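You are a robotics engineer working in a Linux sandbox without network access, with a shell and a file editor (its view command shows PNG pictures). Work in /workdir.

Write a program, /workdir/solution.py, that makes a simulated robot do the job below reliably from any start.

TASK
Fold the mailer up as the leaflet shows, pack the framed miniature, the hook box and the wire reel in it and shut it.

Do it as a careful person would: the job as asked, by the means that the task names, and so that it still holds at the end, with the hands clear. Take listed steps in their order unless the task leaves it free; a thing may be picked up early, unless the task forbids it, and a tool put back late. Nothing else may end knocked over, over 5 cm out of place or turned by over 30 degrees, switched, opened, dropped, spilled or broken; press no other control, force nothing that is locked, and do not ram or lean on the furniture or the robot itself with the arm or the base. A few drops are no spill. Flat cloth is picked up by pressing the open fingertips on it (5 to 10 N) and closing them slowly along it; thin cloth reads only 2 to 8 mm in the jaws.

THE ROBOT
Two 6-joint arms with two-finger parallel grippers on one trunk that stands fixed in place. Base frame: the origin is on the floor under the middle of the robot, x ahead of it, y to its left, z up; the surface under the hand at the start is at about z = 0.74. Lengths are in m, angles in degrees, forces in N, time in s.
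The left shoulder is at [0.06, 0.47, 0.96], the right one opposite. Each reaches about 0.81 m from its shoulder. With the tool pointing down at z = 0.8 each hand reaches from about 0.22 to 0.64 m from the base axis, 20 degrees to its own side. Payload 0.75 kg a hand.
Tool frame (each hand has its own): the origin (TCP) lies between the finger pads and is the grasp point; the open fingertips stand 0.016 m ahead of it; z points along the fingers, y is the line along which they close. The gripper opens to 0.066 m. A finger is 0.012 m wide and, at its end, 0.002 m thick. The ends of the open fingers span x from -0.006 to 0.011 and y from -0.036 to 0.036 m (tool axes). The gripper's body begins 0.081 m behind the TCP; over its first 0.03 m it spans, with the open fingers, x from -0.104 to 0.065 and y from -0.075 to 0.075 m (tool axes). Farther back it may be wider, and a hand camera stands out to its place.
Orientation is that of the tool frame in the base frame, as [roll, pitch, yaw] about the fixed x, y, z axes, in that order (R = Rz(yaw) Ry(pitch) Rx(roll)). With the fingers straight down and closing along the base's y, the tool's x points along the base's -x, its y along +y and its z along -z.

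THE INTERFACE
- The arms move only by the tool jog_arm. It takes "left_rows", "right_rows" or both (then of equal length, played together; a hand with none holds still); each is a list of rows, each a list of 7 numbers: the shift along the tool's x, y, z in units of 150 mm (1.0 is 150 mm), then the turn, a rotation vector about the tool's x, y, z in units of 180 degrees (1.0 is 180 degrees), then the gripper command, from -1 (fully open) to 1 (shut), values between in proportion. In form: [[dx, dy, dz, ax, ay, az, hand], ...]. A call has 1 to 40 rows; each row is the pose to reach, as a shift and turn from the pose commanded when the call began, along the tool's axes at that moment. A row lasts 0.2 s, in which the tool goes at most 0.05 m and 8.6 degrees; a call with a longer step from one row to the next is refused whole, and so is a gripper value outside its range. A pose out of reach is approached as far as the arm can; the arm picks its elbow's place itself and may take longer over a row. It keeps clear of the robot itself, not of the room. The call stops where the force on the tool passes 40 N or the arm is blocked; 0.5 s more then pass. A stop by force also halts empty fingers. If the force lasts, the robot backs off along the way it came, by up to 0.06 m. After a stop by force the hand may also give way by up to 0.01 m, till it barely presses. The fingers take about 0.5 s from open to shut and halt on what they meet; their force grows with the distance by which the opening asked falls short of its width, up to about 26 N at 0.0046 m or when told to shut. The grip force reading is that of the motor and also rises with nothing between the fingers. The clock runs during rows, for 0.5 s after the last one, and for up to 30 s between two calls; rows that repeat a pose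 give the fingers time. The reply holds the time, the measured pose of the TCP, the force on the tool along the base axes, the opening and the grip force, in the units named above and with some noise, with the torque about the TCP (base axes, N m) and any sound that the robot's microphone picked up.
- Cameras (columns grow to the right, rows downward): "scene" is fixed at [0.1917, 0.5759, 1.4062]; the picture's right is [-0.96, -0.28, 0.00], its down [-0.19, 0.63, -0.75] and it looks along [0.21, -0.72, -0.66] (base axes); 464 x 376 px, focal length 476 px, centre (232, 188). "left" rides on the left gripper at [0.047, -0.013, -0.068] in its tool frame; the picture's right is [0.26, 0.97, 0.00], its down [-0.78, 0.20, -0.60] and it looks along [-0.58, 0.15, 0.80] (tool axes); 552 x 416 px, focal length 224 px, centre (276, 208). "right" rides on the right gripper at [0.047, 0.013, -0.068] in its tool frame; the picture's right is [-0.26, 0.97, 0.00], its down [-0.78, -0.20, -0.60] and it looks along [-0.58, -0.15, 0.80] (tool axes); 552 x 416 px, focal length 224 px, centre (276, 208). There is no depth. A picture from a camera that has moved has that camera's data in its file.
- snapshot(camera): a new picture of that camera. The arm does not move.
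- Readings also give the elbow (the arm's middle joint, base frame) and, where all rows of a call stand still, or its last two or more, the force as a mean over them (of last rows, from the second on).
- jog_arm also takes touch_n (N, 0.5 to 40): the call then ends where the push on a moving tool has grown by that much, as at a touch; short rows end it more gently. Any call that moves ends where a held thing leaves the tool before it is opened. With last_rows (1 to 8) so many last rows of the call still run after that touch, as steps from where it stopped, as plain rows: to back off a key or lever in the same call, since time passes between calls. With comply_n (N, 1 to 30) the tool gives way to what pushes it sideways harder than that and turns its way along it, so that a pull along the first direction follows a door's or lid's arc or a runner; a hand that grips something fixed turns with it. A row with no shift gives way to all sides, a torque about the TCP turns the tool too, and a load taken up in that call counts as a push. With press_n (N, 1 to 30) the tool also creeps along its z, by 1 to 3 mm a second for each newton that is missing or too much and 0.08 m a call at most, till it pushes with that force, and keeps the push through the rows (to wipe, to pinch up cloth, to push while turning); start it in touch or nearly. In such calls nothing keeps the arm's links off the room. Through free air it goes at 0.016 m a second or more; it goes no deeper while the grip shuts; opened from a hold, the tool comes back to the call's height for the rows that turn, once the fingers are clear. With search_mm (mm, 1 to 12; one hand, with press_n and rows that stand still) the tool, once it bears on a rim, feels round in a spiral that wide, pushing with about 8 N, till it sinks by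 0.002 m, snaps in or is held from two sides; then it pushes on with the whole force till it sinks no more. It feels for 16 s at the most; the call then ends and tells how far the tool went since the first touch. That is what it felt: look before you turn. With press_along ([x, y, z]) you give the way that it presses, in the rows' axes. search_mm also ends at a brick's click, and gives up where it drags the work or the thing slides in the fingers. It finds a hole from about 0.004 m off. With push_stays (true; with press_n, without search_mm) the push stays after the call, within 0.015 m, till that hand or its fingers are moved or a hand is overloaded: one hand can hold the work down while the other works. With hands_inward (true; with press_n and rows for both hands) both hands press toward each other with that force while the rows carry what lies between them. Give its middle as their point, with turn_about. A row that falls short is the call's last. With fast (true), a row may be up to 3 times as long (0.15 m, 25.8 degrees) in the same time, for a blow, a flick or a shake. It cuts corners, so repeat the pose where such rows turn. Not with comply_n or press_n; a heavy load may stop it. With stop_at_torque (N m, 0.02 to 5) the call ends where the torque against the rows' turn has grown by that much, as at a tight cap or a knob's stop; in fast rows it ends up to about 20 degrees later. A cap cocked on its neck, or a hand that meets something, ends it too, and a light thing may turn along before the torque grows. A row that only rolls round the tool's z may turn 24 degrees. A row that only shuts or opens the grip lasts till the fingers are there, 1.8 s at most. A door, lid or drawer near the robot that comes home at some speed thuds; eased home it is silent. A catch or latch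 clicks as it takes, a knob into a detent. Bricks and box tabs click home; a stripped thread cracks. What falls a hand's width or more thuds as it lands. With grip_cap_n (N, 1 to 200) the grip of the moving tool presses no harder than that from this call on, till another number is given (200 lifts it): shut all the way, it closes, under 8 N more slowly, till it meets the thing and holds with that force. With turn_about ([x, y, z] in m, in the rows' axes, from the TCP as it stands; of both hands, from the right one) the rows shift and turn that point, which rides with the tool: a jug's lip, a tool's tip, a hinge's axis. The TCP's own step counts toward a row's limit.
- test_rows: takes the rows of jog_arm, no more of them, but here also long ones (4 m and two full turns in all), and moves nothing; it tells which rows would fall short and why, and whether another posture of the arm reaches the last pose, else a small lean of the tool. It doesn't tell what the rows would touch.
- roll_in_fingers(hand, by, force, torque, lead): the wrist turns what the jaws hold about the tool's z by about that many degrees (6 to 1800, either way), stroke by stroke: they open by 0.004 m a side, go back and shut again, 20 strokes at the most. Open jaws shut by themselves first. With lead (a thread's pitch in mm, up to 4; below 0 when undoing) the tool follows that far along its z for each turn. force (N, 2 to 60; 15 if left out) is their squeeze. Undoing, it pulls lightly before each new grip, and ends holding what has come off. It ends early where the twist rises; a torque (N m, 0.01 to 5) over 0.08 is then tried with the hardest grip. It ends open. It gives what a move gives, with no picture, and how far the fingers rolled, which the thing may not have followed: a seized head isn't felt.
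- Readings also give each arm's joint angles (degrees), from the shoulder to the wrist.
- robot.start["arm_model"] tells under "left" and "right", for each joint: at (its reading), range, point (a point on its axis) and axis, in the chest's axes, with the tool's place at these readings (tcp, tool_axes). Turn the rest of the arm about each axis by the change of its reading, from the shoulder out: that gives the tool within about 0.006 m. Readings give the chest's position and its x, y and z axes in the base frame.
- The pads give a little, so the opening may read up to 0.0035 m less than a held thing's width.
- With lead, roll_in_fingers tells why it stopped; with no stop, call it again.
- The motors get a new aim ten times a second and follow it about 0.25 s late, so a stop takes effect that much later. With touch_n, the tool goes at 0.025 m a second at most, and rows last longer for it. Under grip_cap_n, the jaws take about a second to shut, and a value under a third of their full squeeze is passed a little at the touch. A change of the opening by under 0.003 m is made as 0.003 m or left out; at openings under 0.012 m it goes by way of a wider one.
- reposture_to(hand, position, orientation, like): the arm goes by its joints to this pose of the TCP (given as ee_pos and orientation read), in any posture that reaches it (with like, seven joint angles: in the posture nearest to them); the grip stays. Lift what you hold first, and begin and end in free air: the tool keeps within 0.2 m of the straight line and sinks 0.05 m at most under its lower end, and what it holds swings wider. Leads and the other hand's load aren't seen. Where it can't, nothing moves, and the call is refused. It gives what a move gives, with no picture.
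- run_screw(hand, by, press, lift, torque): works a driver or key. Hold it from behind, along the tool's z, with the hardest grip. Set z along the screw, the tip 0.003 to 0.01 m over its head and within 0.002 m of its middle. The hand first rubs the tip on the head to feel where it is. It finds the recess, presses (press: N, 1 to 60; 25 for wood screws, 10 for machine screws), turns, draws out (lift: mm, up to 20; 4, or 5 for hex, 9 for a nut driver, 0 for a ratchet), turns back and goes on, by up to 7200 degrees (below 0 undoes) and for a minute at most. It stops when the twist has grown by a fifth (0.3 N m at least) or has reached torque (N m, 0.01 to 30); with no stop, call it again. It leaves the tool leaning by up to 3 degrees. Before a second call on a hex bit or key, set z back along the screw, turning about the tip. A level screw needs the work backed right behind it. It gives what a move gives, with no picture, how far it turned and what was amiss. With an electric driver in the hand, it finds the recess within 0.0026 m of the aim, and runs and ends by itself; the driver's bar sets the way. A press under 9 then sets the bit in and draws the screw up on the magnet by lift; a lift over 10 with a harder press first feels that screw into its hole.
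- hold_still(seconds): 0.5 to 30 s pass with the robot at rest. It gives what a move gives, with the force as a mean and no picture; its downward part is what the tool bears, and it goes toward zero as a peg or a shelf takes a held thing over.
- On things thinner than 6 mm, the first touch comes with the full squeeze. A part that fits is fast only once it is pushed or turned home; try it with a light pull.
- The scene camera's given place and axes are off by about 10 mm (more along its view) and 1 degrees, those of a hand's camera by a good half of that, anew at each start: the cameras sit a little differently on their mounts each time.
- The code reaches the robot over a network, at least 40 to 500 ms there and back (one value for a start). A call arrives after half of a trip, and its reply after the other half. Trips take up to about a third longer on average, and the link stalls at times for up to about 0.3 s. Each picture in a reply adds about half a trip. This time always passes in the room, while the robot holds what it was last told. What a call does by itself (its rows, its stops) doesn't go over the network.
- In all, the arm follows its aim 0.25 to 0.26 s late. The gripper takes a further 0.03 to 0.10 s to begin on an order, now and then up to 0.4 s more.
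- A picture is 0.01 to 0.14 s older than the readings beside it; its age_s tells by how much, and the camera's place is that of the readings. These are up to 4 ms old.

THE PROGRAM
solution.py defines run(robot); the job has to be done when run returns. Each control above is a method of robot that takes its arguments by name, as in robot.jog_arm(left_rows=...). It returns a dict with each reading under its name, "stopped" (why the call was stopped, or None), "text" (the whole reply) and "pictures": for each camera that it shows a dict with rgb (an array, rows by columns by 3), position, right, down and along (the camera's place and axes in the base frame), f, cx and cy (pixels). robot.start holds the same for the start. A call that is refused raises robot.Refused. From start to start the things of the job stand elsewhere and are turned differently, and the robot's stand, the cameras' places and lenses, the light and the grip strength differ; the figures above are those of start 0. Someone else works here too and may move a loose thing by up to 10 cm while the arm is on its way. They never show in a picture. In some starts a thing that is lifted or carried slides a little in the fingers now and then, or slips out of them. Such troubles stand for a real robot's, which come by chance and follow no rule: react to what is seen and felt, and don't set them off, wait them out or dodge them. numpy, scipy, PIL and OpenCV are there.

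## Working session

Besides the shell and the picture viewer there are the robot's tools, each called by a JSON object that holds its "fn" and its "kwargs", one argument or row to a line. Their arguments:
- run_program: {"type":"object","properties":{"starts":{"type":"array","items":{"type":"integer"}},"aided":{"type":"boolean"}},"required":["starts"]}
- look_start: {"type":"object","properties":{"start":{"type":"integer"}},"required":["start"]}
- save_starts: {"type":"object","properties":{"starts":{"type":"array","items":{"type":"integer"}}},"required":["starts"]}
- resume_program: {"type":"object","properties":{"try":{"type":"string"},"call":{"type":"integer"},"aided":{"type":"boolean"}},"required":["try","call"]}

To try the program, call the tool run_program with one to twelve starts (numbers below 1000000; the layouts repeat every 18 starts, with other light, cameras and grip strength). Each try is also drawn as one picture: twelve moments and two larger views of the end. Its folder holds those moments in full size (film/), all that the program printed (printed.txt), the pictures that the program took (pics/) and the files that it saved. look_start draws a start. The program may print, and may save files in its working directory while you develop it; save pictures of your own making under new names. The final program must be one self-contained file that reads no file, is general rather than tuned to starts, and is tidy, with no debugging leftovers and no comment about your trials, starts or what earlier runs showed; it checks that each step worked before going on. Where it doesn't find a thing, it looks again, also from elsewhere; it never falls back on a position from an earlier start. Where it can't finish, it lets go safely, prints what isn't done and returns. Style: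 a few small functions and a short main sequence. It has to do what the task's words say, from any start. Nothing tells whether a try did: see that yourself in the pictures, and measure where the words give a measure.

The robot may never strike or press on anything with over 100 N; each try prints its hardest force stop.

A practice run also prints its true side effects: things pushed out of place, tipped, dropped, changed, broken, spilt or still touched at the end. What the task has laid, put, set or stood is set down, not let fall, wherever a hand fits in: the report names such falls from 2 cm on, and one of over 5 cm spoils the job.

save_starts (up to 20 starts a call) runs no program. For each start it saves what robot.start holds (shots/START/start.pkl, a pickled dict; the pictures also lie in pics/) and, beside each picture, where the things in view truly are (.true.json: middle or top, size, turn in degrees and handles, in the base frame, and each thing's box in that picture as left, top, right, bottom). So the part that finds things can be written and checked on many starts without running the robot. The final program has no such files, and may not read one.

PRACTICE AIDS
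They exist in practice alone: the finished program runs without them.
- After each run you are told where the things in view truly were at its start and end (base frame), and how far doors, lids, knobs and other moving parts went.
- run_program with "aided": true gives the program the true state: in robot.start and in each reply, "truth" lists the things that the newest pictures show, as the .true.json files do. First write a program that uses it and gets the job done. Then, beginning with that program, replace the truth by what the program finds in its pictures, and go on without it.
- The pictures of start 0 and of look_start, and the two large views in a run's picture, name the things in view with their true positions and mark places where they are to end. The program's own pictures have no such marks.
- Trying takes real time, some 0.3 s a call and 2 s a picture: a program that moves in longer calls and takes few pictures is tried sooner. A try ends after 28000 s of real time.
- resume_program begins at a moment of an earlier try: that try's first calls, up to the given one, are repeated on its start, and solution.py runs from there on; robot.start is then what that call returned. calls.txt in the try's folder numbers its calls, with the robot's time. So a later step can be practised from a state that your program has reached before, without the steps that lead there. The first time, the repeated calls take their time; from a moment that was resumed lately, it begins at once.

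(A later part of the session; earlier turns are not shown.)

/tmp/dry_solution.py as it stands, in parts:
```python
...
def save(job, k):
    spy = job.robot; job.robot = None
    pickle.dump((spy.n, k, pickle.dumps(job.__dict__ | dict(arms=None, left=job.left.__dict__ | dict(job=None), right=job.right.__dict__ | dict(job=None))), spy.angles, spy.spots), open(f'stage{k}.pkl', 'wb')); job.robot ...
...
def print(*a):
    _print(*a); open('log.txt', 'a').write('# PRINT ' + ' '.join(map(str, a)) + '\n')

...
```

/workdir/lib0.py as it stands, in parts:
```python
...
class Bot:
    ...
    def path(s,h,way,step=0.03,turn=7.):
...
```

```bash
cd /workdir && cat src/p1.py
```

```text
"""Fold a roll-end mailer, pack three things in it and shut it.

Unless said otherwise, lengths are in mm and angles in degrees, in the mailer's frame: the origin lies on
the table under the middle of its base, x points toward the lid, y to the left and z up.
"""
from collections import namedtuple
from contextlib import contextmanager
from functools import cached_property
from itertools import chain

import cv2
import numpy as np
from scipy.spatial.transform import Rotation

X, Y, Z = np.eye(3)
TABLE, TABLE_FRONT = 740.0, 260
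CARD = 3.0
WORK_SPOT = (365, -15, 0)  # x, y and yaw in the base frame at which both arms reach all of the mailer


class Trouble(Exception):
    """A step did not work."""


# ---------------------------------------------------------------- geometry

def vec(*values):
    return np.array(values, float)


def unit(v):
    return np.asarray(v, float) / np.linalg.norm(v)


def rot(axis, angle):
    return cv2.Rodrigues(unit(axis) * np.radians(angle))[0]


def polar(radius, angle):
    return radius * vec(np.cos(np.radians(angle)), np.sin(np.radians(angle)))


def placed(spot):
    """Axes and origin, in the base frame, of a frame that lies on the table at (x, y, yaw)."""
    return rot(Z, spot[2]), vec(spot[0], spot[1], TABLE)


# ---------------------------------------------------------------- the blank

Panel = namedtuple('Panel', 'parent pivot axis outline')
SIDE_NAME = {1: 'left', -1: 'right'}
BASE_X, EAR_Y, WALL_Y, LID_Y = 54.0, 100.0, 99.7, 92.0
LID_HINGE, LID_LENGTH, WALL_HEIGHT = vec(54, 0, 65.1), 104.4, 66.0


def make_panels():
    """Each panel of the flat blank with its parent, its hinge and its outline (anticlockwise)."""
    def both(half):
        return half + [(x, -y) for x, y in half[::-1]]

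    ear = [(56, 100), (56, 144), (60, 148), (100, 148), (113, 124), (114.5, 100)]
    wing = [(118, 92), (122, 105), (130, 117), (145, 132), (165, 146), (196, 146), (214, 92)]
    table = {'base': (None, (54, 0), (0, 1), both([(-54, 103.2), (54, 103.2)])),
             'front': ('base', (-54, 0), (0, 1), both([(-116.5, 100), (-54, 100)])),
             'back': ('base', (54, 0), (0, -1), both([(54, 100), (117.6, 100)])),
             'lid': ('back', (117.6, 0), (0, -1), both([(117.6, 92), (222, 92)])),
             'tuck': ('lid', (222, 0), (0, -1), both([(222, 89), (261, 89), (270, 86.6), (276.6, 80), (279, 71)]))}
    for s, side in SIDE_NAME.items():
        for name, parent, y, points in (
                ('outer wall', 'base', 103.2, [(-54.5, 103.2), (-54.5, 166.3), (54.5, 166.3), (54.5, 103.2)]),
                ('wall top', side + ' outer wall', 166.3, [(-51, 166.3), (-51, 173.2), (51, 173.2), (51, 166.3)]),
                ('inner wall', side + ' wall top', 173.2, [(-51, 173.2), (-48, 234), (48, 234), (51, 173.2)]),
                ('front ear', 'front', 100, [(-x, y) for x, y in ear]),
                ('back ear', 'back', 100, ear),
                ('wing', 'lid', 92, wing)):
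            table[f'{side} {name}'] = (parent, (0, s * y), (s, 0), [(x, s * y) for x, y in points])
    panels = {}
    for name, (parent, pivot, axis, points) in table.items():
        q = np.array(points, 'f4')
        q = q if cv2.contourArea(q, True) > 0 else q[::-1]
        panels[name] = Panel(parent, vec(*pivot, 0), vec(*axis, 0), np.c_[q, np.zeros(len(q))])
    return panels


PANELS = make_panels()


def panel_frames(angles):
    """For each panel, the turn and shift that take it from the flat blank to its place."""
    frames = {None: (np.eye(3), Z * CARD / 2)}
    for name, panel in PANELS.items():
        turn, (R, t) = rot(panel.axis, angles.get(name, 0.0)), frames[panel.parent]
        frames[name] = R @ turn, t + R @ (panel.pivot - turn @ panel.pivot)
    del frames[None]
    return frames


# ---------------------------------------------------------------- the arms

UPPER, FORE, HAND, KINK = 305.9, 300.0, 199.7, np.radians(11.31)
TIP = vec(3, 0, 16)
OPEN = 66.0
DOWN = np.diag([-1.0, 1, -1])
GIVE = np.radians([0.6, 0.2, 0.27, 0.9, 0.55, 1.0]) / 1000
# How much is unknown: joint offsets, bend for each N m, shoulder shift, camera shift and turn, edge blur.
ARM_SPREAD = np.r_[0.7, 1, 1, 3, 3, 3, [0.6] * 6, 0.5, 0.5, 1.5, [6] * 3, [0.6] * 3, 0.5]
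Way = namedtuple('Way', 'p R gap force', defaults=(None, None, (0, 0, 0)))


def about_y(a):
    return np.array([[np.cos(a), 0, np.sin(a)], [0, 1, 0], [-np.sin(a), 0, np.cos(a)]])


def about_z(a):
    return np.array([[np.cos(a), -np.sin(a), 0], [np.sin(a), np.cos(a), 0], [0, 0, 1]])


def links(q):
    """Points (from the shoulder) and axes of the six joints, and the tool's axes, at joint angles in radians."""
    waist = about_z(q[0])
    fore = waist @ about_y(q[1] + q[2])
    rolled = fore @ about_z(q[3])
    tool = rolled @ about_y(q[4]) @ about_z(q[5])
    elbow = UPPER * (waist @ about_y(q[1] + KINK))[:, 2]
    wrist = elbow + FORE * fore[:, 2]
    points = np.array([0 * Z, 0 * Z, elbow, wrist, wrist, wrist])
    return points, np.array([Z, waist[:, 1], waist[:, 1], fore[:, 2], rolled[:, 1], tool[:, 2]]), tool


def forward(side, q):
    points, _, tool = links(q)
    return vec(60, 470 * side, 960) + points[3] + HAND * tool[:, 2], tool


def inverse(side, p, R):
    w = p - HAND * R[:, 2] - vec(60, 470 * side, 960)
    d = min(np.linalg.norm(w), UPPER + FORE - 0.001)
    waist, slope = np.arctan2(w[1], w[0]), np.arctan2(np.hypot(w[0], w[1]), w[2])
    upper = slope - np.arccos((UPPER ** 2 + d * d - FORE ** 2) / (2 * UPPER * d)) - KINK
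    fore = slope + np.arccos((FORE ** 2 + d * d - UPPER ** 2) / (2 * FORE * d))
    M = (about_z(waist) @ about_y(fore)).T @ R
    return vec(waist, upper, fore - upper, np.arctan2(M[1, 2], M[0, 2]), np.arccos(np.clip(M[2, 2], -1, 1)),
               np.arctan2(M[2, 1], -M[2, 0]))


def loads(q):
    """Torque of the arm's weight on each joint, in N m."""
    points, axes, tool = links(q)
    elbow, wrist = points[2:4]
    mass = vec(0.79, 0.73, 0.115, 0.6)
    middles = np.array([0.68 * elbow, elbow + 190 * axes[3], wrist + 47 * axes[5], wrist + tool @ vec(-20, 0, 105)])
    moments = np.array([mass[k:] @ (middles[k:] - point) for k, point in zip((0, 0, 1, 2, 2, 3), points)])
    return 0.00981 * (moments[:, 0] * axes[:, 1] - moments[:, 1] * axes[:, 0])


def joint_room(q):
    """How far the joints are from their limits and from a straight wrist."""
    q = np.degrees(q)
    return min(70 - q[1], q[2] - 10, 126 - q[4], q[4] - 3, 175 - abs(q[3]), 175 - abs(q[5]))


def fractions(n, ease):
    """Shares of a way in n steps; easing out keeps the soft joints from swinging past its end."""
    return np.r_[1:n, n - vec(0.45, 0.15, 0) if ease else n] / n


def camera_pose(picture):
    axes = np.c_[picture['right'], picture['down'], picture['along']]
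    return 1000 * vec(*picture['position']), Rotation.from_matrix(axes).as_matrix()


class Arm:
    """Moves the point between the fingertips, allowing for the joints' offsets, sag, friction and give."""

    def __init__(self, job, side):
        self.job, self.side, self.name = job, side, SIDE_NAME[side]
        self.read(job.robot.start)
        (p, R), (eye, axes) = self.seen, camera_pose(job.robot.start['pictures'][self.name])
        self.mount = R.T @ (eye - p), R.T @ axes
        self.calibrate(0 * ARM_SPREAD)
        self.rebase()
        self.goal, self.gap, self.push = self.q, OPEN, np.zeros(3)

    def calibrate(self, values):
        offset, bend, self.shift, lens_shift, lens_turn, self.blur = np.split(values, [6, 12, 15, 18, 21])
        self.offset, self.bend = np.radians([offset, bend])
        self.lens = self.mount[0] + lens_shift, cv2.Rodrigues(np.radians(lens_turn))[0] @ self.mount[1]

    def read(self, reply):
        self.seen = (1000 * vec(*reply[self.name + '_ee_pos']),
                     Rotation.from_euler('xyz', reply[self.name + '_orientation'], degrees=True).as_matrix())
        self.q = inverse(self.side, *self.seen)
        self.width = 1000 * reply[self.name + '_width']
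        self.force = vec(*reply[self.name + '_ft_force'])

    def rebase(self):
        """Take it that the arm is told to stay where it is."""
        self.aim, self.way, self.sure = self.q, np.zeros(6), True
        self.told = self.order(self.q)

    def order(self, q):
        """The pose to ask for so that the joints come to rest at q."""
        torque = loads(q)
        sag = vec(0, 0.2, -0.25, 0, -0.05, 0) + torque * [0, 0.129, 0.245, 0.7, 0.45, 0]
        friction = vec(0.28, 0.11, 0.3, 0.15, 0.17, 0.27) + abs(torque) * [0, 0.09, 0.065, 0, 0, 0]
        return forward(self.side, q + np.radians(self.way * friction - sag))

    def pose(self, q=None):
        """Where the fingertips are at these joint readings."""
        q = self.q if q is None else q
        p, R = forward(self.side, q + self.offset + self.bend * loads(q))
        return self.in_frame(p + R @ TIP - self.shift, R)

    def joints(self, p, R, force=(0, 0, 0)):
        """Joint readings at which the fingertips are at p and push with that force."""
        axes, origin = placed(self.job.spot)
        q = inverse(self.side, axes @ (p - R @ TIP) + origin + self.shift, axes @ R)
        points, joint_axes, tool = links(q)
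        levers = np.cross(joint_axes, points[3] + tool @ (TIP + HAND * Z) - points)
        return q - self.offset - self.bend * loads(q) + GIVE * (levers @ axes @ force)

    def hand(self, tilt=0, lean=0, spin=0):
        """Fingers down and closing along y, then spun, with the wrist tilted to its own side and leant to the front."""
        return rot(Y, -lean) @ rot(X, -self.side * tilt) @ DOWN @ rot(Z, spin)

    def lean_to_reach(self, p, tilt, least=0):
        """The least lean with which the arm reaches p with ease."""
        leans = range(least, 31, 2)
        return next((k for k in leans if self.joints(p, self.hand(tilt, k))[1] < np.radians(63)), leans[-1])

    def go(self, *ways, step=25):
        """Straight lines through the waypoints; a waypoint keeps the last turn and gap unless it gives new ones."""
        last, rows = Way(*self.pose(self.goal), self.gap, self.push), []
        for count, way in enumerate((Way(*way) for way in ways), 1):
            way = Way(vec(*way.p), last.R if way.R is None else way.R, last.gap if way.gap is None else way.gap,
                      vec(*way.force))
            turn = cv2.Rodrigues(last.R.T @ way.R)[0].ravel()
            n = int(max((np.linalg.norm(way.p - last.p) + 40 * np.linalg.norm(turn)) / step,
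                        np.linalg.norm(way.force - last.force) / 3, np.degrees(np.linalg.norm(turn)) / 6) - 0.001) + 1
            for t in fractions(n, count == len(ways) and np.linalg.norm(way.p - last.p) > 9 * n):
                rows.append((self.joints(last.p + t * (way.p - last.p), last.R @ cv2.Rodrigues(t * turn)[0],
                                         last.force + t * (way.force - last.force)), way.gap))
            last = way
        self.goal, self.gap, self.push = self.joints(last.p, last.R), last.gap, last.force
        self.play(rows)

    def travel(self, p, R, gap=None):
        """Through free air, by the joints."""
        start, self.goal = self.aim, self.joints(vec(*p), R)
        self.gap, self.push = self.gap if gap is None else gap, np.zeros(3)
        path = [forward(self.side, start + (self.goal - start) * t) for t in np.linspace(0, 1, 11)]
        worst = max(max(np.linalg.norm(b[0] - a[0]) / 28, np.linalg.norm(b[1] - a[1]) / 0.15) for a, b in zip(path, path[1:]))
        n = int(10 * worst) + 1
        self.play([(start + (self.goal - start) * t, self.gap) for t in fractions(n, True)])

    def jaws(self, gap):
        self.gap = gap
        self.play([(self.aim, gap)])

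    def play(self, rows):
        """Send rows of joint angles and gaps; carry on where the robot only stops because card gave way in the jaws."""
        while rows:
            before, (p0, R0), coded = (self.aim, self.told), self.told, []
            for q, gap in rows[:40]:
                self.way = np.clip(self.way + (q - self.aim) / np.radians(0.04), -1, 1)
                self.aim, self.told = q, self.order(q)
                turn = cv2.Rodrigues(R0.T @ self.told[1])[0].ravel()
                coded.append(np.r_[R0.T @ (self.told[0] - p0) / 150, turn / np.pi, 1 - 2 * gap / OPEN].round(7).tolist())
            try:
                reply = self.job.call('jog_arm', **{self.name + '_rows': coded})
            except self.job.robot.Refused as refusal:
                self.aim, self.told = before
                self.goal = self.aim
                raise Trouble(f'the {self.name} arm refused a move: {refusal}')
            stop = reply['stopped']
            if stop and 'left the tool' in stop and all(arm.width > 1 for arm in self.job.arms if f'{arm.name} hand' in stop):
                self.job.recover(self)
                rows = rows[int(stop.split('row ')[1].split()[0]) - 1:]
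                continue
            if stop:
                self.goal, self.push = self.q, np.zeros(3)
                self.job.recover(self)
                raise Trouble(f'the {self.name} arm was stopped: {stop}')
            rows = rows[40:]
            if 'out of reach' in reply['text']:
                self.fall_short()

    def fall_short(self):
        """The robot only came near a pose; a hand that presses in the right place all the same is left to it."""
        if self.push.any() and np.linalg.norm(self.lag()) < 5:
            self.sure = False
            return
        goal, failed = self.goal, self.push.any() or np.linalg.norm(self.pose()[0] - self.pose(self.aim)[0]) > 10
        self.settle()
        if failed:
            raise Trouble(f'the {self.name} arm does not reach')
        self.goal = goal

    def settle(self):
        """In free air: make sure of the pose that the robot holds as commanded."""
        self.rebase()
        self.goal, self.push = self.q, np.zeros(3)
        try:
            self.job.call('reposture_to', hand=self.name, position=(self.told[0] / 1000).tolist(),
                          orientation=Rotation.from_matrix(self.told[1]).as_euler('xyz', degrees=True).tolist())
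        except self.job.robot.Refused:
            pass

    def in_frame(self, p, R=np.eye(3)):
        """A pose of the base frame in the mailer's frame."""
        axes, origin = placed(self.job.spot)
        return axes.T @ (p - origin), axes.T @ R

    def lag(self):
        return self.pose()[0] - self.pose(self.goal)[0]

    def draw_back(self, distance=80, gap=None):
        """Let go and back off along the fingers."""
        p, R = self.pose(self.goal)
        self.go((p, R))
        if gap is not None:
            self.jaws(gap)
        self.go((p - distance * R[:, 2], R), step=15)

    def park(self):
        """Up, and out to this arm's own side, where its camera has the mailer in view."""
        p, R = self.pose(self.goal)
        self.go((p, R), (vec(p[0], p[1], max(p[2], 130)), R))
        home = vec(-55, 200 * self.side, 175)
        self.travel(home, self.hand(24, self.lean_to_reach(home, 24, 4)), OPEN)
        if not self.sure or np.linalg.norm(self.lag()) > 3:
            self.settle()


class Job:
    """The robot, and what is known of the mailer."""

    def __init__(self, robot):
        self.robot, self.heard, self.things, self.creased, self.packed = robot, '', {}, set(), set()
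        self.table, self.room, self.random = None, None, np.random.default_rng(1)
        self.spot, self.angles, self.expected = vec(*WORK_SPOT), dict.fromkeys(PANELS, 0.0), {}
        self.arms = self.left, self.right = Arm(self, 1), Arm(self, -1)
        for arm in self.arms:
            arm.settle()

    def call(self, control, **arguments):
        reply = getattr(self.robot, control)(**arguments)
        for arm in self.arms:
            arm.read(reply)
        self.heard += ' '.join(line for line in reply['text'].splitlines() if 'heard' in line)
        return reply

    def wait(self, seconds):
        self.call('hold_still', seconds=seconds)

    def other(self, arm):
        return self.left if arm is self.right else self.right

    def recover(self, stopped):
        """A stop takes the push off both arms: give it back to the one that holds the work."""
        for arm in self.arms:
            arm.rebase()
        holder = self.other(stopped)
        if holder.push.any():
            force, holder.push = holder.push, np.zeros(3)
            holder.go((*holder.pose(holder.goal), None, force))
```

```bash
cd /workdir && cat src/dev.py; cat build.sh lg.sh res.sh; cat dry.py | head -60; ls *.py | tr '\n' ' '; ls runs/083_start1014/pics | grep png | tr '\n' ' '; cat runs/083_start1014/pics/407_right.json
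```

```text
# ================================================================ development harness
import pickle, sys, time, traceback, base64
np.set_printoptions(precision=1, suppress=True, linewidth=200)
def short(n):
    if not n.startswith('mailer '): return None
    n = n[7:].replace('lid wing', 'wing')
    return {'front wall': 'front', 'back wall': 'back', 'tuck flap': 'tuck'}.get(n, n)
def tiny(n): return n if ' ' not in n else n[0].upper() + {'outer wall': 'o', 'wall top': 't', 'inner wall': 'i', 'front ear': 'fe', 'back ear': 'be', 'wing': 'w'}[n.split(' ', 1)[1]]
def ints(v): return ','.join(str(int(round(x))) for x in v)
class Spy:
    def __init__(s, robot):
        s.r, s.start, s.Refused = robot, robot.start, robot.Refused
        s.n, s.job, s.angles, s.told, s.spots, s.toldspots, s.shots, s.clock = 0, None, {}, {}, {}, {}, [], robot.start['clock']
        open('log.txt', 'w'); s.log = open('log.txt', 'a', buffering=1); s.note(robot.start)
    def note(s, r):
        s.clock = r.get('clock', s.clock)
        for t in r.get('truth', []):
            if 'now' in t: s.angles[short(t['name'])] = t['now']
            elif not short(t['name']): s.spots[t['name']] = vec(t['centre'][0] * 1000, t['centre'][1] * 1000, t['yaw'] + 90 * (t['name'] == 'mailer'), t['centre'][2] * 1000 - TABLE, t.get('tilt', 0))
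    def changes(s):
        o = []
        for n, a in s.angles.items():
            if abs(a - s.told.get(n, 0)) > 1.5: o.append(f'{tiny(n)}={a:.0f}'); s.told[n] = a
        for n, p in s.spots.items():
            if abs(p - s.toldspots.get(n, 0 * p)).max() > 1.5:
                s.toldspots[n] = p
                if s.job: axes, origin = placed(s.job.spot); p = np.r_[(axes.T @ (vec(p[0], p[1], 0) - origin))[:2], p[2] - s.job.spot[2], p[3:]]
                o.append(f'{n[0].upper()}[{ints(p)}]')
        return ' '.join(o)
    def __getattr__(s, name):
        def call(**kw):
            f, who = sys._getframe(1), []
            while f:
                if f.f_code.co_name not in ('call', 'play', 'run', '<genexpr>', '<listcomp>', '<lambda>', 'stage') and f.f_globals is globals(): who.append(f.f_code.co_name)
                f = f.f_back
            who = '/'.join(who[:3][::-1])
            try: r = getattr(s.r, name)(**kw)
            except s.Refused as e:
                s.n += 1; s.log.write(f'{s.n} {who} REFUSED {e}\n'); raise
            s.n += 1; s.note(r); o = ''
            if name == 'snapshot':
                c = kw['camera']
                s.shots.append(dict(n=s.n, cam=c, who=who, pic={k: v for k, v in r['pictures'][c].items() if k != 'rgb'}, angles=dict(s.angles), spots=dict(s.spots), seen=[t['name'] for t in r.get('truth', [])],
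                                    belief=(s.job.spot.copy(), dict(s.job.angles), dict(s.job.things)), expected=dict(s.job.expected)))
                pickle.dump(s.shots, open('shots.pkl', 'wb'))
            elif s.job:
                for a in s.job.arms:
                    if a.name + '_rows' in kw or (name == 'hold_still' and kw['seconds'] > 0.6 and a.gap < 60):
                        a.read(r); o += f' {a.name[0].upper()}[{ints(a.pose()[0])}] e[{ints(a.lag())}] F[{ints(placed(s.job.spot)[0].T @ a.force)}] w{a.width:.0f}'
                        if joint_room(a.q) < 2: o += f' Q[{ints(np.degrees(a.q))}]'
                o += ''.join(' !' + l[:150] for l in r['text'].split('\n') if l.strip() and not l.startswith(('stops so far', 'clock', 'left_', 'right_', 'chest', 'left joints', 'right joints')))
            c = s.changes()
            if not (name == 'hold_still' and not o and not c): s.log.write(f'{s.n} t{s.clock:.0f} {who}{o} {c}\n')
            return r
        return call
def say(job, *a):
    t = ' '.join(map(str, a)); job.robot.log.write('# ' + t + '\n')


# ---- truth-checked looks, stage saves
USE_TRUTH, RESUME, LAST = False, None, 99
def believed(job, spot):
    """a true spot in the frame that the calibration settled on"""
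    (A, a), (B, b) = placed(job.frames[0]), placed(job.frames[1])
    return vec(*(B @ A.T @ (placed(spot)[1] - a) + b)[:2], spot[2] + job.frames[1][2] - job.frames[0][2])
real_look = look
def look(arm):
    job, spy = arm.job, arm.job.robot
    expected, before = dict(job.expected), dict(job.angles)
    spy.context = dict(expected=expected)
    if type(spy.r).__name__ == 'Fake':
        job.angles |= job.expected; job.expected = {}; return
    try: real_look(arm)
    except Trouble:
        if not USE_TRUTH: raise
        say(job, 'LOOK FAILED'); job.expected = {}
    if 'mailer' not in spy.spots: return
    true, seen = believed(job, spy.spots['mailer']), [short(n) for n in spy.shots[-1]['seen']]
    e = job.spot - true; bad = {n: (job.angles[n], spy.angles[n]) for n in seen if n in spy.angles and abs(job.angles[n] - spy.angles[n]) > 5}
    wrong = np.linalg.norm(e[:2]) > 3 or abs(e[2]) > 1.5
    say(job, 'look err', e, *[f'{tiny(n)} {a:.0f}/{b:.0f}' for n, (a, b) in bad.items()], 'WRONG' * int(wrong))
    if USE_TRUTH:
        if wrong: job.spot = true
        for n in seen:
            if n in spy.angles and (n in expected or job.angles[n] or abs(spy.angles[n]) > 3): job.angles[n] = spy.angles[n]
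        for n in expected:
            if n not in seen: job.angles[n] = expected[n]
real_in_box = things_in_box
def things_in_box(arm):
    found = real_in_box(arm); say(arm.job, 'in box', sorted(found)); return found
real_tipped = lies_on_lid
def lies_on_lid(view):
    r = real_tipped(view)
    if r: print('TIPPED')
    return r
def save(job, k):
    spy = job.robot; job.robot = None
    pickle.dump((spy.n, k, pickle.dumps(job.__dict__ | dict(arms=None, left=job.left.__dict__ | dict(job=None), right=job.right.__dict__ | dict(job=None))), spy.angles, spy.spots), open(f'stage{k}.pkl', 'wb')); job.robot = spy
def run(robot):
    spy = Spy(robot); first = 0
    pickle.dump(robot.start, open('start.pkl', 'wb'))
    if RESUME:
        n, first, state, spy.angles, spy.spots = pickle.loads(RESUME); state = pickle.loads(state); spy.n = n; spy.note(robot.start)
        job = Job.__new__(Job); job.__dict__.update(state); job.robot = spy
        for h in 'left', 'right':
            arm = Arm.__new__(Arm); arm.__dict__.update(state[h]); arm.job = job; arm.__dict__.setdefault('sure', True); setattr(job, h, arm)
        job.arms = job.left, job.right
        if not hasattr(job, 'creased'): job.creased = set()
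        if not hasattr(job, 'room'): job.room = room_map(without_things(job.table))
    else: job = Job(spy)
    spy.job = job
    for k, (name, step) in list(enumerate(STEPS.items()))[first:LAST + 1]:
        if k: save(job, k)
        say(job, '=====', k, name); t = time.process_time()
        for i in range(TRIES):
            try: step(job); break
            except Trouble as e:
                print(k, 'TROUBLE', e); hands_off(job)
        else: break
        if k == 0 and 'mailer' in spy.spots: job.frames = spy.spots['mailer'].copy(), job.spot.copy()
        say(job, 'state', *[f'{tiny(n)}={a:.0f}' for n, a in spy.angles.items() if abs(a) > 1], 'spot', job.spot, f'cpu {time.process_time() - t:.0f}')
    save(job, 99)
TRIES = 3
_print = print
def print(*a):
    _print(*a); open('log.txt', 'a').write('# PRINT ' + ' '.join(map(str, a)) + '\n')
#!/bin/bash
cat src/p1.py src/p2.py src/p3.py src/p4.py "$@" > solution.py
#!/bin/bash
# lg.sh RUN FROM [TO]: log without the parking moves
sed -n "/===== $2/,/===== ${3:-99}/p" runs/$1/log.txt | grep -vE "^[0-9]+ t[0-9]+ [a-z_]+/park/(go|travel|settle)( [LR]\[[^ ]*\] e[^ ]* F[^ ]* w[0-9]+)? *$" | grep -vE "draw_back/(go|jaws) [LR][^ ]* e[^ ]* F[^ ]* w[0-9]+ *$" | grep -vE "/travel [LR][^ ]* e\[-?[0-3],-?[0-3],-?[0-3]\] F[^ ]* w[0-9]+ *$" | sed -E 's/^([0-9]+) t[0-9]+ ([a-z_<>]+\/)?/\1 /' | cut -c1-${W:-170}
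#!/bin/bash
# res.sh RUN STAGE [LAST] [override.py]: build solution.py for a resume; prints the call number
python3 - "$@" <<'P'
import sys,pickle
run,k=sys.argv[1:3]; b=open(f'/workdir/runs/{run}/stage{k}.pkl','rb').read()
import zlib,base64
o=f"import zlib\nRESUME=zlib.decompress(base64.b64decode({base64.b64encode(zlib.compress(b))!r}))\nLAST={sys.argv[3] if len(sys.argv)>3 else 99}\n"
if len(sys.argv)>4: o+=open(sys.argv[4]).read()
open('/workdir/v/res.py','w').write(o); print('call',pickle.loads(b)[0])
P
./build.sh src/dev.py v/res.py
"""dry run over layouts: python3 dry.py 0 1 2"""
import sys,os,subprocess,numpy as np,pickle
sys.path.insert(0,'/workdir'); import fake
src=''.join(open(f'/workdir/src/{f}.py').read() for f in ('p1','p2','p3','p4','dev','stub'))
open('/tmp/dry_solution.py','w').write(src)
os.makedirs('/tmp/fk',exist_ok=True); os.chdir('/tmp/fk')
for n in map(int,sys.argv[1:]):
    G=fake.load('/tmp/dry_solution.py'); r=fake.Fake(n,G); G['run'](r); W={}; P={}
    for side,q,gap,who,*_ in G['TRACE']:
        m=G['joint_room'](q)
        if m<W.get((who,side),(3,))[0]: W[who,side]=m,np.degrees(q).round().astype(int).tolist()
        p,R=G['forward'](side,q); c=p+np.array([[65,0,-82],[-104,0,-112],[-104,0,-152],[0,76,-85],[0,-76,-85],[0,0,-235],[0,0,16]])@R.T
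        m=np.max((c[:,::2]-(165,838)),1).min()
        if m<P.get((who,side),12): P[who,side]=m
    print(n,'clock',round(r.clock),*[f'\n   J {k[0]} {k[1]} {v[0]:.0f} {v[1]}' for k,v in W.items()],*[f'\n   P {k[0]} {k[1]} {v:.0f}' for k,v in P.items()])
    pickle.dump(G['TRACE'],open(f'/tmp/fk/trace{n}.pkl','wb'))
an1.py an2.py an3.py an4.py an5.py an6.py an7.py cal.py calib0.py calib1.py calib2.py calib3.py chk.py clr.py clr2.py dry.py e1.py e10.py e11.py e12.py e13.py e14.py e15.py e16.py e17.py e18.py e19.py e2.py e20.py e21.py e3.py e4.py e5.py e6.py e7.py e8.py e9.py ed.py fake.py feas.py kin.py lib0.py lib1.py lib2.py lk.py model.py mont.py off.py ops.py plot.py solution.py st.py t1.py t2.py t3.py t4.py t5.py t6.py t7.py t8.py t9.py th.py tips.py vis.py x1.py 000_left.png 000_right.png 000_scene.png 006_right.png 009_right.png 013_right.png 017_right.png 021_left.png 024_left.png 028_left.png 032_left.png 035_left.png 039_left.png 043_left.png 046_left.png 050_left.png 054_left.png 057_left.png 061_left.png 065_left.png 068_left.png 072_left.png 076_left.png 079_left.png 083_left.png 087_right.png 090_right.png 094_right.png 098_right.png 101_right.png 105_right.png 108_right.png 112_right.png 115_right.png 119_right.png 122_right.png 126_right.png 129_right.png 133_right.png 141_right.png 147_left.png 167_left.png 172_left.png 178_right.png 197_right.png 202_left.png 207_right.png 223_right.png 226_right.png 233_right.png 246_left.png 248_right.png 272_right.png 274_left.png 280_right.png 295_right.png 298_right.png 304_left.png 310_right.png 313_right.png 325_right.png 328_right.png 333_right.png 348_right.png 352_right.png 357_left.png 371_left.png 375_left.png 383_right.png 392_right.png 395_right.png 407_right.png 410_right.png 422_right.png 425_right.png 440_left.png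 447_right.png 457_right.png 460_right.png 472_right.png 475_right.png 486_right.png 489_right.png 504_left.png 511_right.png 521_right.png 524_right.png 535_right.png 538_right.png 550_right.png 553_right.png {"position": [0.1877, -0.2222, 0.9924], "right": [0.4949, 0.762, 0.4177], "down": [0.5348, -0.646, 0.5447], "along": [0.6849, -0.0462, -0.7272], "f": 223.9, "cx": 276.0, "cy": 208.0, "age_s": 0.025}
```

```bash
cd /workdir && python3 -c "
from PIL import Image
import glob
fs=sorted(glob.glob('runs/083_start1014/pics/*.png'))
fs=[f for f in fs if 370<int(f.split('/')[-1][:3])<460]
print(fs)
W=Image.new('RGB',(552*3,416*((len(fs)+2)//3)))
for i,f in enumerate(fs): W.paste(Image.open(f),(552*(i%3),416*(i//3)))
W.save('v/m1014.png')
"
```

```text
['runs/083_start1014/pics/371_left.png', 'runs/083_start1014/pics/375_left.png', 'runs/083_start1014/pics/383_right.png', 'runs/083_start1014/pics/392_right.png', 'runs/083_start1014/pics/395_right.png', 'runs/083_start1014/pics/407_right.png', 'runs/083_start1014/pics/410_right.png', 'runs/083_start1014/pics/422_right.png', 'runs/083_start1014/pics/425_right.png', 'runs/083_start1014/pics/440_left.png', 'runs/083_start1014/pics/447_right.png', 'runs/083_start1014/pics/457_right.png']
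```

View /workdir/v/m1014.png

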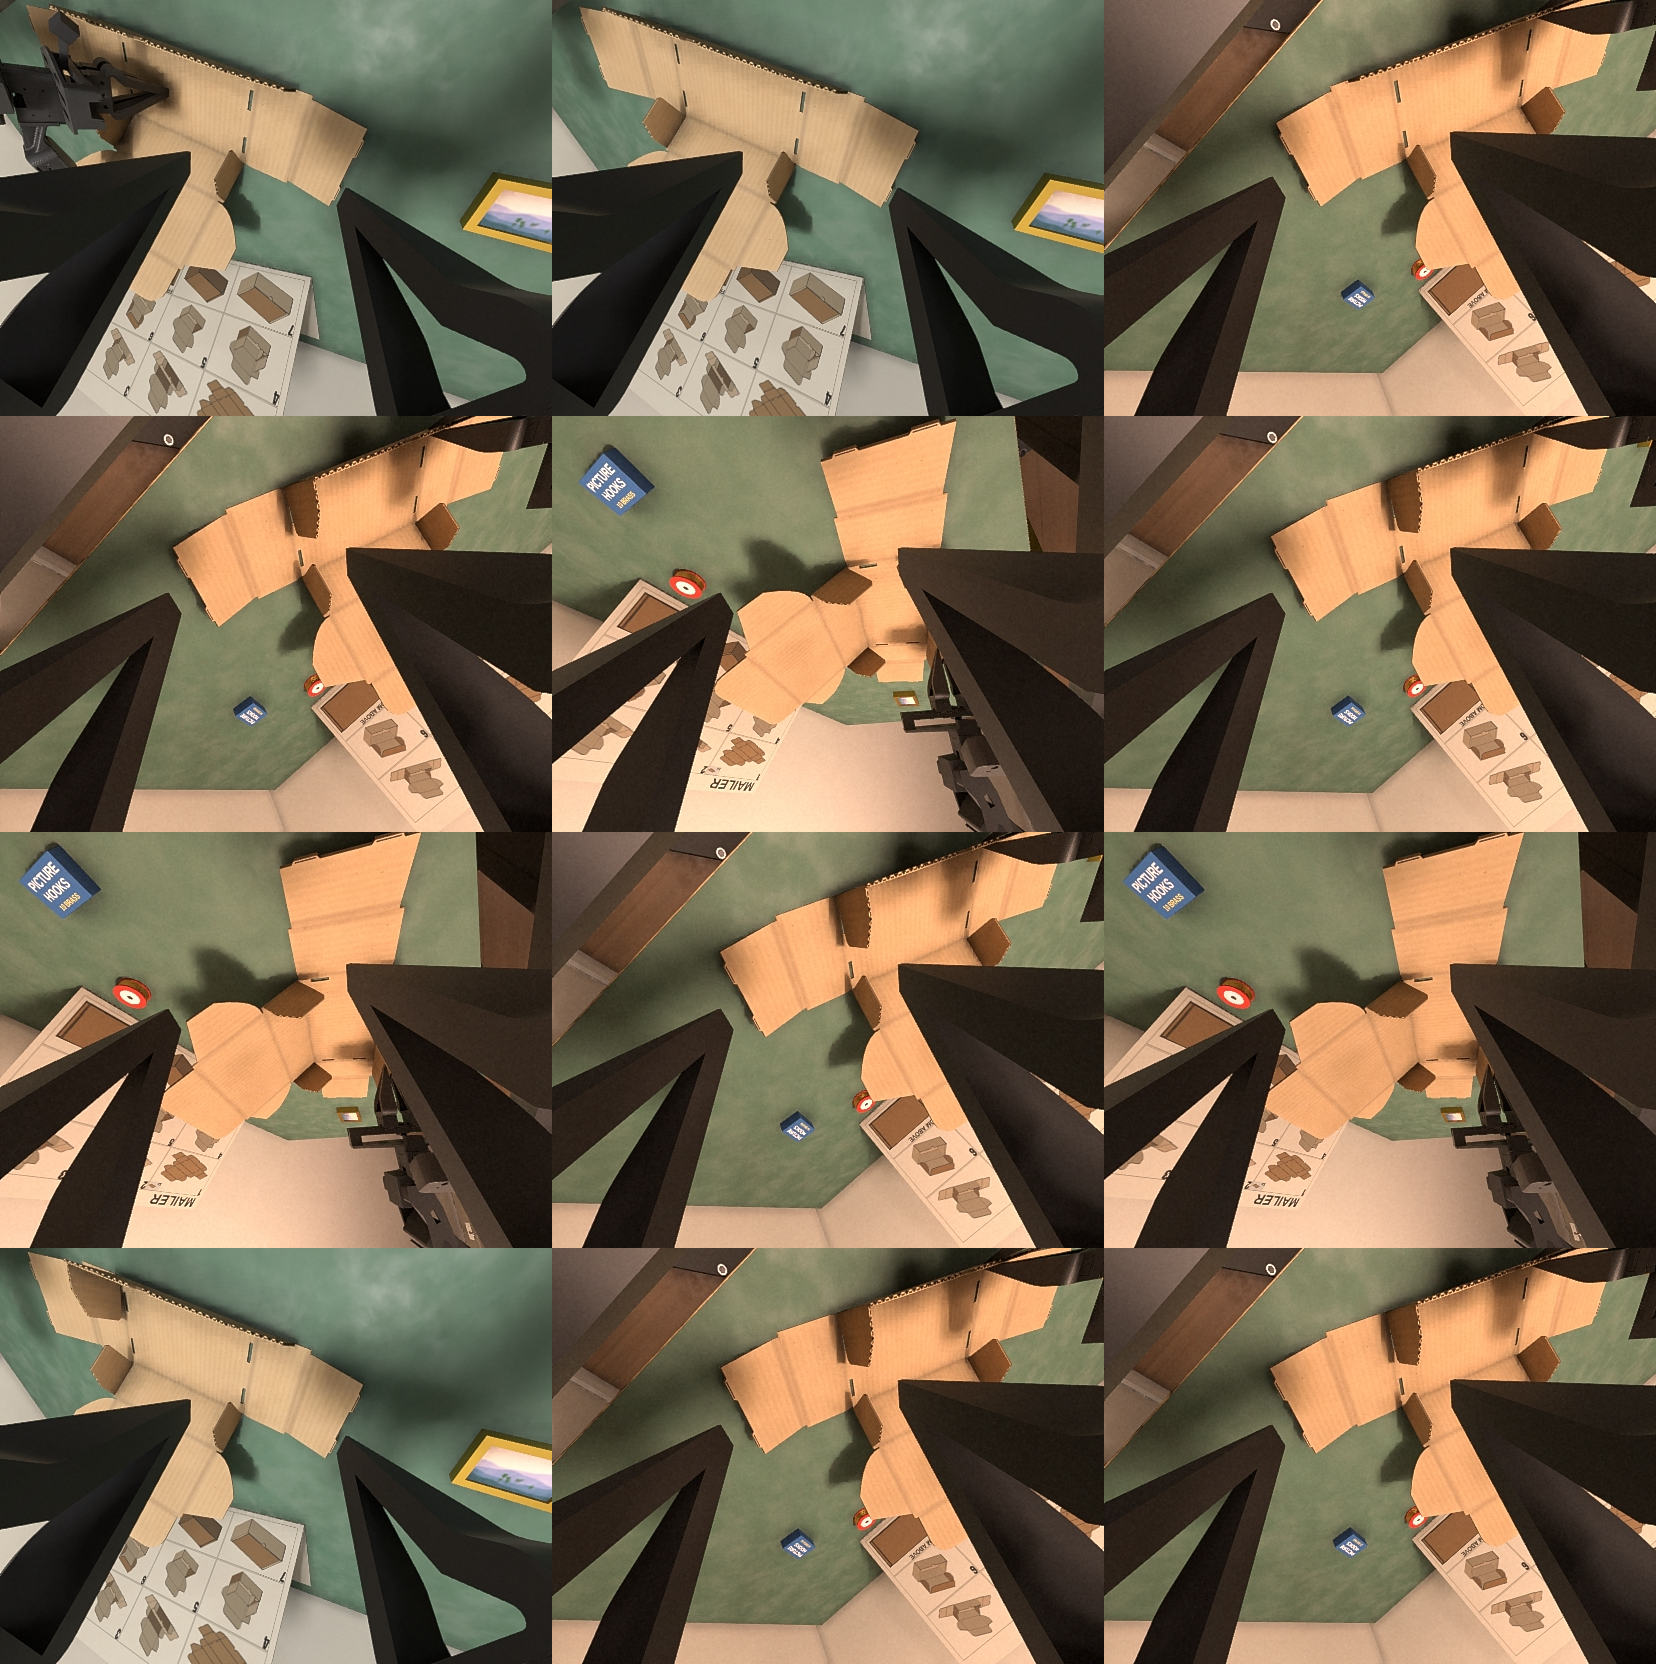

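```bash
cd /workdir && cat runs/083_start1014/pics/000_right.json; echo; cat fake.py | head -70; python3 - <<'P'
import glob
print([f for f in glob.glob('/workdir/shots/*')][:80])
P
```

```text
{"position": [0.308, -0.2093, 1.1014], "right": [0.2543, 0.967, -0.017], "down": [0.7843, -0.1959, 0.5886], "along": [0.5659, -0.163, -0.8082], "f": 223.9, "cx": 276.0, "cy": 208.0, "age_s": 0.045}
"""kinematic stand-in for the robot: python3 fake.py START [solution file]"""
import sys,os,pickle,glob,json,numpy as np,runpy
from scipy.spatial.transform import Rotation as Ro
class Fake:
    class Refused(Exception): pass
    def __init__(s,n,G):
        s.G=G; s.start=pickle.load(open(f'/workdir/shots/{n}/start.pkl','rb')); T={}
        for f in glob.glob(f'/workdir/shots/{n}/pics/*.true.json'):
            for t in json.load(open(f))['things']: T[t['name']]=t
        s.start['truth']=s.truth=list(T.values()); s.clock=0; s.least=.002; s.cmd={}; s.w={}; s.mount={}; s.rows=[]
        for h in ('left','right'):
            p,R=np.array(s.start[h+'_ee_pos']),Ro.from_euler('xyz',s.start[h+'_orientation'],degrees=True).as_matrix(); s.cmd[h]=p,R; s.w[h]=.066
            c=s.start['pictures'][h]; s.mount[h]=R.T@(c['position']-p),R.T@np.c_[c['right'],c['down'],c['along']]
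    def at(s,h):
        G=s.G; sd=1 if h=='left' else -1; p,R=s.cmd[h]; q=G['inverse'](sd,p*1000,R); t=G['loads'](q)
        p,R=G['forward'](sd,q+np.radians(np.array([0,.2,-.25,0,-.05,0])+t*[0,.129,.245,.7,.45,0])); return p/1000,R
    def reply(s):
        r=dict(clock=s.clock,stopped=None,text='',truth=s.truth,pictures={})
        for h in s.cmd:
            p,R=s.at(h); r.update({h+'_ee_pos':p,h+'_orientation':Ro.from_matrix(R).as_euler('xyz',degrees=True),h+'_width':max(s.w[h],s.least),h+'_ft_force':[0,0,0]})
        return r
    def jog_arm(s,**k):
        for h in s.cmd:
            rows=k.get(h+'_rows')
            if not rows: continue
            assert 1<=len(rows)<=40; p0,R0=p,R=s.cmd[h]
            for r in rows:
                assert abs(r[6])<=1,r
                p1,R1=p0+R0@np.array(r[:3])*.15,R0@Ro.from_rotvec(np.array(r[3:6])*np.pi).as_matrix()
                if np.linalg.norm(p1-p)>.05 or Ro.from_matrix(R.T@R1).magnitude()>np.radians(8.6): raise s.Refused(f'long row {np.linalg.norm(p1-p):.3f} {np.degrees(Ro.from_matrix(R.T@R1).magnitude()):.1f}')
                p,R=p1,R1
            s.cmd[h]=p,R; s.w[h]=.033*(1-r[6]); s.clock+=.2*len(rows)+.8
        return s.reply()
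    def reposture_to(s,hand,position,orientation): s.cmd[hand]=np.array(position),Ro.from_euler('xyz',orientation,degrees=True).as_matrix(); return s.reply()
    def hold_still(s,seconds): assert .5<=seconds<=30; s.clock+=seconds+.3; return s.reply()
    def snapshot(s,camera):
        p,R=s.at(camera); A=R@s.mount[camera][1]; s.clock+=.5
        return dict(text='',stopped=None,truth=s.truth,pictures={camera:dict(s.start['pictures'][camera],position=p+R@s.mount[camera][0],right=A[:,0],down=A[:,1],along=A[:,2])})
def load(f='/workdir/solution.py'):
    G={'__name__':'solution'}; exec(compile(open(f).read(),f,'exec'),G); return G
if __name__=='__main__':
    G=load(); os.makedirs('/tmp/fk',exist_ok=True); os.chdir('/tmp/fk'); r=Fake(int(sys.argv[1]),G); G['run'](r); print('clock',r.clock)
['/workdir/shots/219', '/workdir/shots/3', '/workdir/shots/56', '/workdir/shots/212', '/workdir/shots/54', '/workdir/shots/239', '/workdir/shots/227', '/workdir/shots/39', '/workdir/shots/23', '/workdir/shots/230', '/workdir/shots/33', '/workdir/shots/233', '/workdir/shots/8', '/workdir/shots/225', '/workdir/shots/231', '/workdir/shots/42', '/workdir/shots/5', '/workdir/shots/17', '/workdir/shots/35', '/workdir/shots/202', '/workdir/shots/204', '/workdir/shots/26', '/workdir/shots/207', '/workdir/shots/27', '/workdir/shots/46', '/workdir/shots/213', '/workdir/shots/21', '/workdir/shots/217', '/workdir/shots/9', '/workdir/shots/48', '/workdir/shots/2', '/workdir/shots/210', '/workdir/shots/57', '/workdir/shots/11', '/workdir/shots/25', '/workdir/shots/13', '/workdir/shots/6', '/workdir/shots/203', '/workdir/shots/211', '/workdir/shots/14', '/workdir/shots/237', '/workdir/shots/19', '/workdir/shots/201', '/workdir/shots/221', '/workdir/shots/29', '/workdir/shots/223', '/workdir/shots/205',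 '/workdir/shots/235', '/workdir/shots/30', '/workdir/shots/220', '/workdir/shots/53', '/workdir/shots/49', '/workdir/shots/200', '/workdir/shots/24', '/workdir/shots/55', '/workdir/shots/218', '/workdir/shots/234', '/workdir/shots/51', '/workdir/shots/36', '/workdir/shots/215', '/workdir/shots/229', '/workdir/shots/238', '/workdir/shots/236', '/workdir/shots/52', '/workdir/shots/208', '/workdir/shots/41', '/workdir/shots/7', '/workdir/shots/0', '/workdir/shots/209', '/workdir/shots/31', '/workdir/shots/44', '/workdir/shots/22', '/workdir/shots/226', '/workdir/shots/222', '/workdir/shots/20', '/workdir/shots/10', '/workdir/shots/206', '/workdir/shots/18', '/workdir/shots/15', '/workdir/shots/43']
```

{"fn": "save_starts", "kwargs": {
  "starts": [1014]
}}

```text
shots/1014: start.pkl, pics/000_scene.true.json, pics/000_right.true.json, pics/000_left.true.json
```

```bash
cd /workdir && cat > rp.py <<'P'
"""replay the pictures of an unaided run through the program: python3 rp.py RUN [solution]"""
import sys,glob,json,os,pickle,numpy as np
from PIL import Image
sys.path.insert(0,'/workdir'); import fake
np.set_printoptions(precision=1,suppress=True,linewidth=200)
class Replay(fake.Fake):
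    def load(s,run):
        s.pics=[f for f in sorted(glob.glob(f'/workdir/runs/{run}/pics/*.json')) if not os.path.basename(f).startswith('000') and 'true' not in f]
    def snapshot(s,camera):
        f=s.pics.pop(0); s.last=os.path.basename(f)
        if camera not in s.last: print('ORDER',camera,s.last); sys.exit()
        d={k:np.array(v) if isinstance(v,list) else v for k,v in json.load(open(f)).items()}
        d['rgb']=np.array(Image.open(f[:-4]+'png').convert('RGB'))
        return dict(text='',stopped=None,pictures={camera:d})
if __name__=='__main__':
    run=sys.argv[1]; G=fake.load(sys.argv[2] if len(sys.argv)>2 else '/workdir/solution.py')
    r=Replay(int(run.split('start')[1]),G); r.load(run); r.least=.002
    G['check_hold']=lambda arm:None
    real=G['fit_mailer']; keep=[]
    def fm(views,spot,angles,expected):
        o=real(views,spot,angles,expected)
        print(r.last,len(views),o[0],{k:round(v) for k,v in o[1].items() if v},o[2],flush=True)
        keep.append((r.last,[{k:v for k,v in w.__dict__.items() if k!='arm'}|{'side':w.arm.side,'blur':w.arm.blur} for w in views],spot,angles,expected,o))
        pickle.dump(keep,open(f'/tmp/looks_{run}.pkl','wb'))
        return o
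    G['fit_mailer']=fm
    G['run'](r)
P
sleep 15; ls shots/1014; time python3 rp.py 083_start1014 2>&1 | tail -50
```

```text
pics
start.pkl
141_right.json 1 [344.5 -58.2 -28.8] {} 146
the fingertips do not rest where they should
ORDER right 147_left.json
real	0m13.472s
user	0m14.627s
sys	0m0.092s
```

```bash
cd /workdir && sed -i "s/    G\['check_hold'\]=lambda arm:None/    G['check_hold']=lambda arm:None; G['Arm'].lag=lambda s:np.zeros(3)/" rp.py && time python3 rp.py 083_start1014 2>&1 | tail -50
```

```text
141_right.json 1 [344.5 -58.2 -28.8] {} 146
147_left.json 1 [344.7 -57.7 -28.8] {} 169
167_left.json 1 [344.6 -58.5 -29.1] {'left back ear': 92} 184
172_left.json 1 [345.2 -58.9 -29.1] {'left back ear': 92} 222
178_right.json 1 [344.1 -58.2 -28.6] {'left back ear': 92} 121
197_right.json 1 [344.4 -56.6 -28.1] {'left back ear': 92, 'right back ear': 92} 147
202_left.json 1 [345.9 -57.4 -28.6] {'left back ear': 92, 'right back ear': 92} 227
207_right.json 1 [344.9 -57.1 -28.2] {'left back ear': 92, 'right back ear': 92} 150
223_right.json 1 [346.6 -59.5 -29.8] {'back': 42, 'left back ear': 92, 'right back ear': 92} 77
223_right.json 1 [346.6 -59.5 -29.8] {'back': 42, 'left back ear': 92, 'right back ear': 92} 77
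226_right.json 2 [344.9 -56.9 -28.9] {'back': 32, 'left back ear': 92, 'right back ear': 92} 275
233_right.json 1 [345.3 -57.5 -29. ] {'back': 34, 'left back ear': 91, 'right back ear': 92} 121
246_left.json 1 [365.4 -58.3 -24. ] {'back': 32, 'left back ear': 91, 'right back ear': 91} 202
248_right.json 1 [365.9 -58.3 -24. ] {'back': 32, 'left back ear': 90, 'right back ear': 91} 144
272_right.json 1 [368.6 -59.  -24.6] {'front': 31, 'back': 32, 'left back ear': 90, 'right back ear': 91} 139
274_left.json 1 [368.4 -59.1 -24.6] {'front': 30, 'back': 32, 'left back ear': 90, 'right back ear': 90} 183
280_right.json 1 [369.4 -60.3 -24.7] {'front': 30, 'back': 32, 'left back ear': 90, 'right back ear': 90} 120
295_right.json 1 [386.8 -69.1 -30.6] {'front': 30, 'back': 62, 'left back ear': 90, 'right back ear': 90} 26
295_right.json 1 [389.  -70.1 -31.2] {'front': 30, 'back': 63, 'left back ear': 90, 'right back ear': 90} 25
298_right.json 2 [368.4 -59.2 -24.6] {'front': 31, 'back': 46, 'left back ear': 91, 'right back ear': 90} 329
304_left.json 1 [368.  -59.4 -24.6] {'front': 31, 'back': 47, 'left back ear': 91, 'right back ear': 89} 185
310_right.json 1 [367.8 -59.9 -24.4] {'front': 31, 'back': 45, 'left back ear': 91, 'right back ear': 89} 104
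310_right.json 1 [370.3 -59.9 -25.1] {'front': 30, 'back': 45, 'left back ear': 91, 'right back ear': 89} 97
313_right.json 2 [368.2 -60.  -24.5] {'front': 31, 'back': 45, 'left back ear': 91, 'right back ear': 89} 293
328_right.json 2 [368.8 -59.9 -24.5] {'front': 82, 'back': 45, 'left front ear': -2, 'left back ear': 91, 'right front ear': 0, 'right back ear': 89} 362
333_right.json 1 [369.2 -60.  -24.6] {'front': 82, 'back': 45, 'left front ear': -2, 'left back ear': 91, 'right front ear': 0, 'right back ear': 89} 184
348_right.json 1 [369.5 -58.6 -24.7] {'front': 82, 'back': 45, 'left front ear': -2, 'left back ear': 91, 'right wall top': 1, 'right inner wall': 25, 'right front ear': 0, 'right back ear': 90} 167
352_right.json 1 [368.8 -58.5 -24.7] {'front': 82, 'back': 45, 'left front ear': -2, 'left back ear': 91, 'right wall top': 1, 'right inner wall': 25, 'right front ear': 0, 'right back ear': 90} 211
357_left.json 1 [369.  -58.4 -24.7] {'front': 81, 'back': 46, 'left front ear': -1, 'left back ear': 91, 'right wall top': 2, 'right inner wall': 25, 'right front ear': 0, 'right back ear': 90} 246
371_left.json 1 [368.9 -59.2 -24.8] {'front': 80, 'back': 46, 'left wall top': 4, 'left inner wall': 15, 'left front ear': -1, 'left back ear': 91, 'right wall top': 2, 'right inner wall': 26, 'right front ear': 1, 'right back ear': 90} 249
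375_left.json 1 [369.5 -59.3 -24.8] {'front': 80, 'back': 46, 'left wall top': 4, 'left inner wall': 15, 'left front ear': 0, 'left back ear': 91, 'right wall top': 2, 'right inner wall': 25, 'right front ear': 1, 'right back ear': 89} 303
383_right.json 1 [369.8 -58.5 -24.6] {'front': 83, 'back': 45, 'left wall top': 4, 'left inner wall': 15, 'left front ear': 0, 'left back ear': 90, 'right wall top': 1, 'right inner wall': 25, 'right front ear': 1, 'right back ear': 89} 174
395_right.json 2 [372.4 -56.9 -22.9] {'front': 83, 'back': 44, 'left wall top': 4, 'left inner wall': 15, 'left front ear': 0, 'left back ear': 90, 'right wall top': 1, 'right inner wall': 25, 'right front ear': 11, 'right back ear': 89} 364
410_right.json 2 [372.2 -56.9 -22.9] {'front': 83, 'back': 44, 'left wall top': 4, 'left inner wall': 15, 'left front ear': -1, 'left back ear': 90, 'right wall top': 1, 'right inner wall': 25, 'right front ear': 15, 'right back ear': 89} 359
425_right.json 2 [372.3 -56.8 -23.1] {'front': 84, 'back': 44, 'left wall top': 4, 'left inner wall': 15, 'left front ear': -1, 'left back ear': 90, 'right wall top': 1, 'right inner wall': 25, 'right front ear': 15, 'right back ear': 89} 369
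the right front ear panel is not bent far enough
440_left.json 1 [373.8 -58.8 -24.1] {'front': 82, 'back': 45, 'left wall top': 4, 'left inner wall': 15, 'left front ear': -1, 'left back ear': 90, 'right wall top': 2, 'right inner wall': 25, 'right front ear': 15, 'right back ear': 89} 274
447_right.json 1 [373.3 -57.4 -23.9] {'front': 83, 'back': 43, 'left wall top': 4, 'left inner wall': 15, 'left front ear': -1, 'left back ear': 90, 'right wall top': 1, 'right inner wall': 25, 'right front ear': 15, 'right back ear': 89} 175
460_right.json 2 [373.1 -57.3 -23.9] {'front': 84, 'back': 43, 'left wall top': 4, 'left inner wall': 15, 'left front ear': -1, 'left back ear': 90, 'right wall top': 1, 'right inner wall': 25, 'right front ear': 16, 'right back ear': 89} 381
475_right.json 2 [373.2 -56.9 -23.9] {'front': 85, 'back': 43, 'left wall top': 4, 'left inner wall': 15, 'left front ear': -2, 'left back ear': 90, 'right wall top': 1, 'right inner wall': 25, 'right front ear': 19, 'right back ear': 89} 375
489_right.json 2 [373.3 -56.9 -24. ] {'front': 85, 'back': 43, 'left wall top': 4, 'left inner wall': 15, 'left front ear': -2, 'left back ear': 89, 'right wall top': 1, 'right inner wall': 25, 'right front ear': 21, 'right back ear': 89} 372
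the right front ear panel is not bent far enough
504_left.json 1 [376.1 -59.3 -24.1] {'front': 85, 'back': 44, 'left wall top': 4, 'left inner wall': 15, 'left front ear': -1, 'left back ear': 90, 'right wall top': 1, 'right inner wall': 25, 'right front ear': 21, 'right back ear': 89} 264
511_right.json 1 [378.6 -59.5 -24. ] {'front': 83, 'back': 42, 'left wall top': 4, 'left inner wall': 15, 'left front ear': -1, 'left back ear': 89, 'right wall top': 1, 'right inner wall': 25, 'right front ear': 21, 'right back ear': 89} 181
524_right.json 2 [377.5 -58.5 -23.8] {'front': 83, 'back': 42, 'left wall top': 5, 'left inner wall': 15, 'left front ear': -1, 'left back ear': 90, 'right wall top': 1, 'right inner wall': 25, 'right front ear': 23, 'right back ear': 89} 373
538_right.json 2 [376.8 -58.1 -24.1] {'front': 84, 'back': 42, 'left wall top': 5, 'left inner wall': 15, 'left front ear': -2, 'left back ear': 90, 'right wall top': 1, 'right inner wall': 25, 'right front ear': 23, 'right back ear': 89} 378
553_right.json 2 [376.8 -57.7 -24.1] {'front': 84, 'back': 42, 'left wall top': 5, 'left inner wall': 15, 'left front ear': -2, 'left back ear': 90, 'right wall top': 1, 'right inner wall': 25, 'right front ear': 20, 'right back ear': 89} 380
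the right front ear panel is not bent far enough
Not done: fold the front ears, roll the side walls over, slide the box within reach, pack the things, fold the lid wings and the tuck flap, shut the lid
real	0m26.186s
user	0m25.427s
sys	0m1.711s
```

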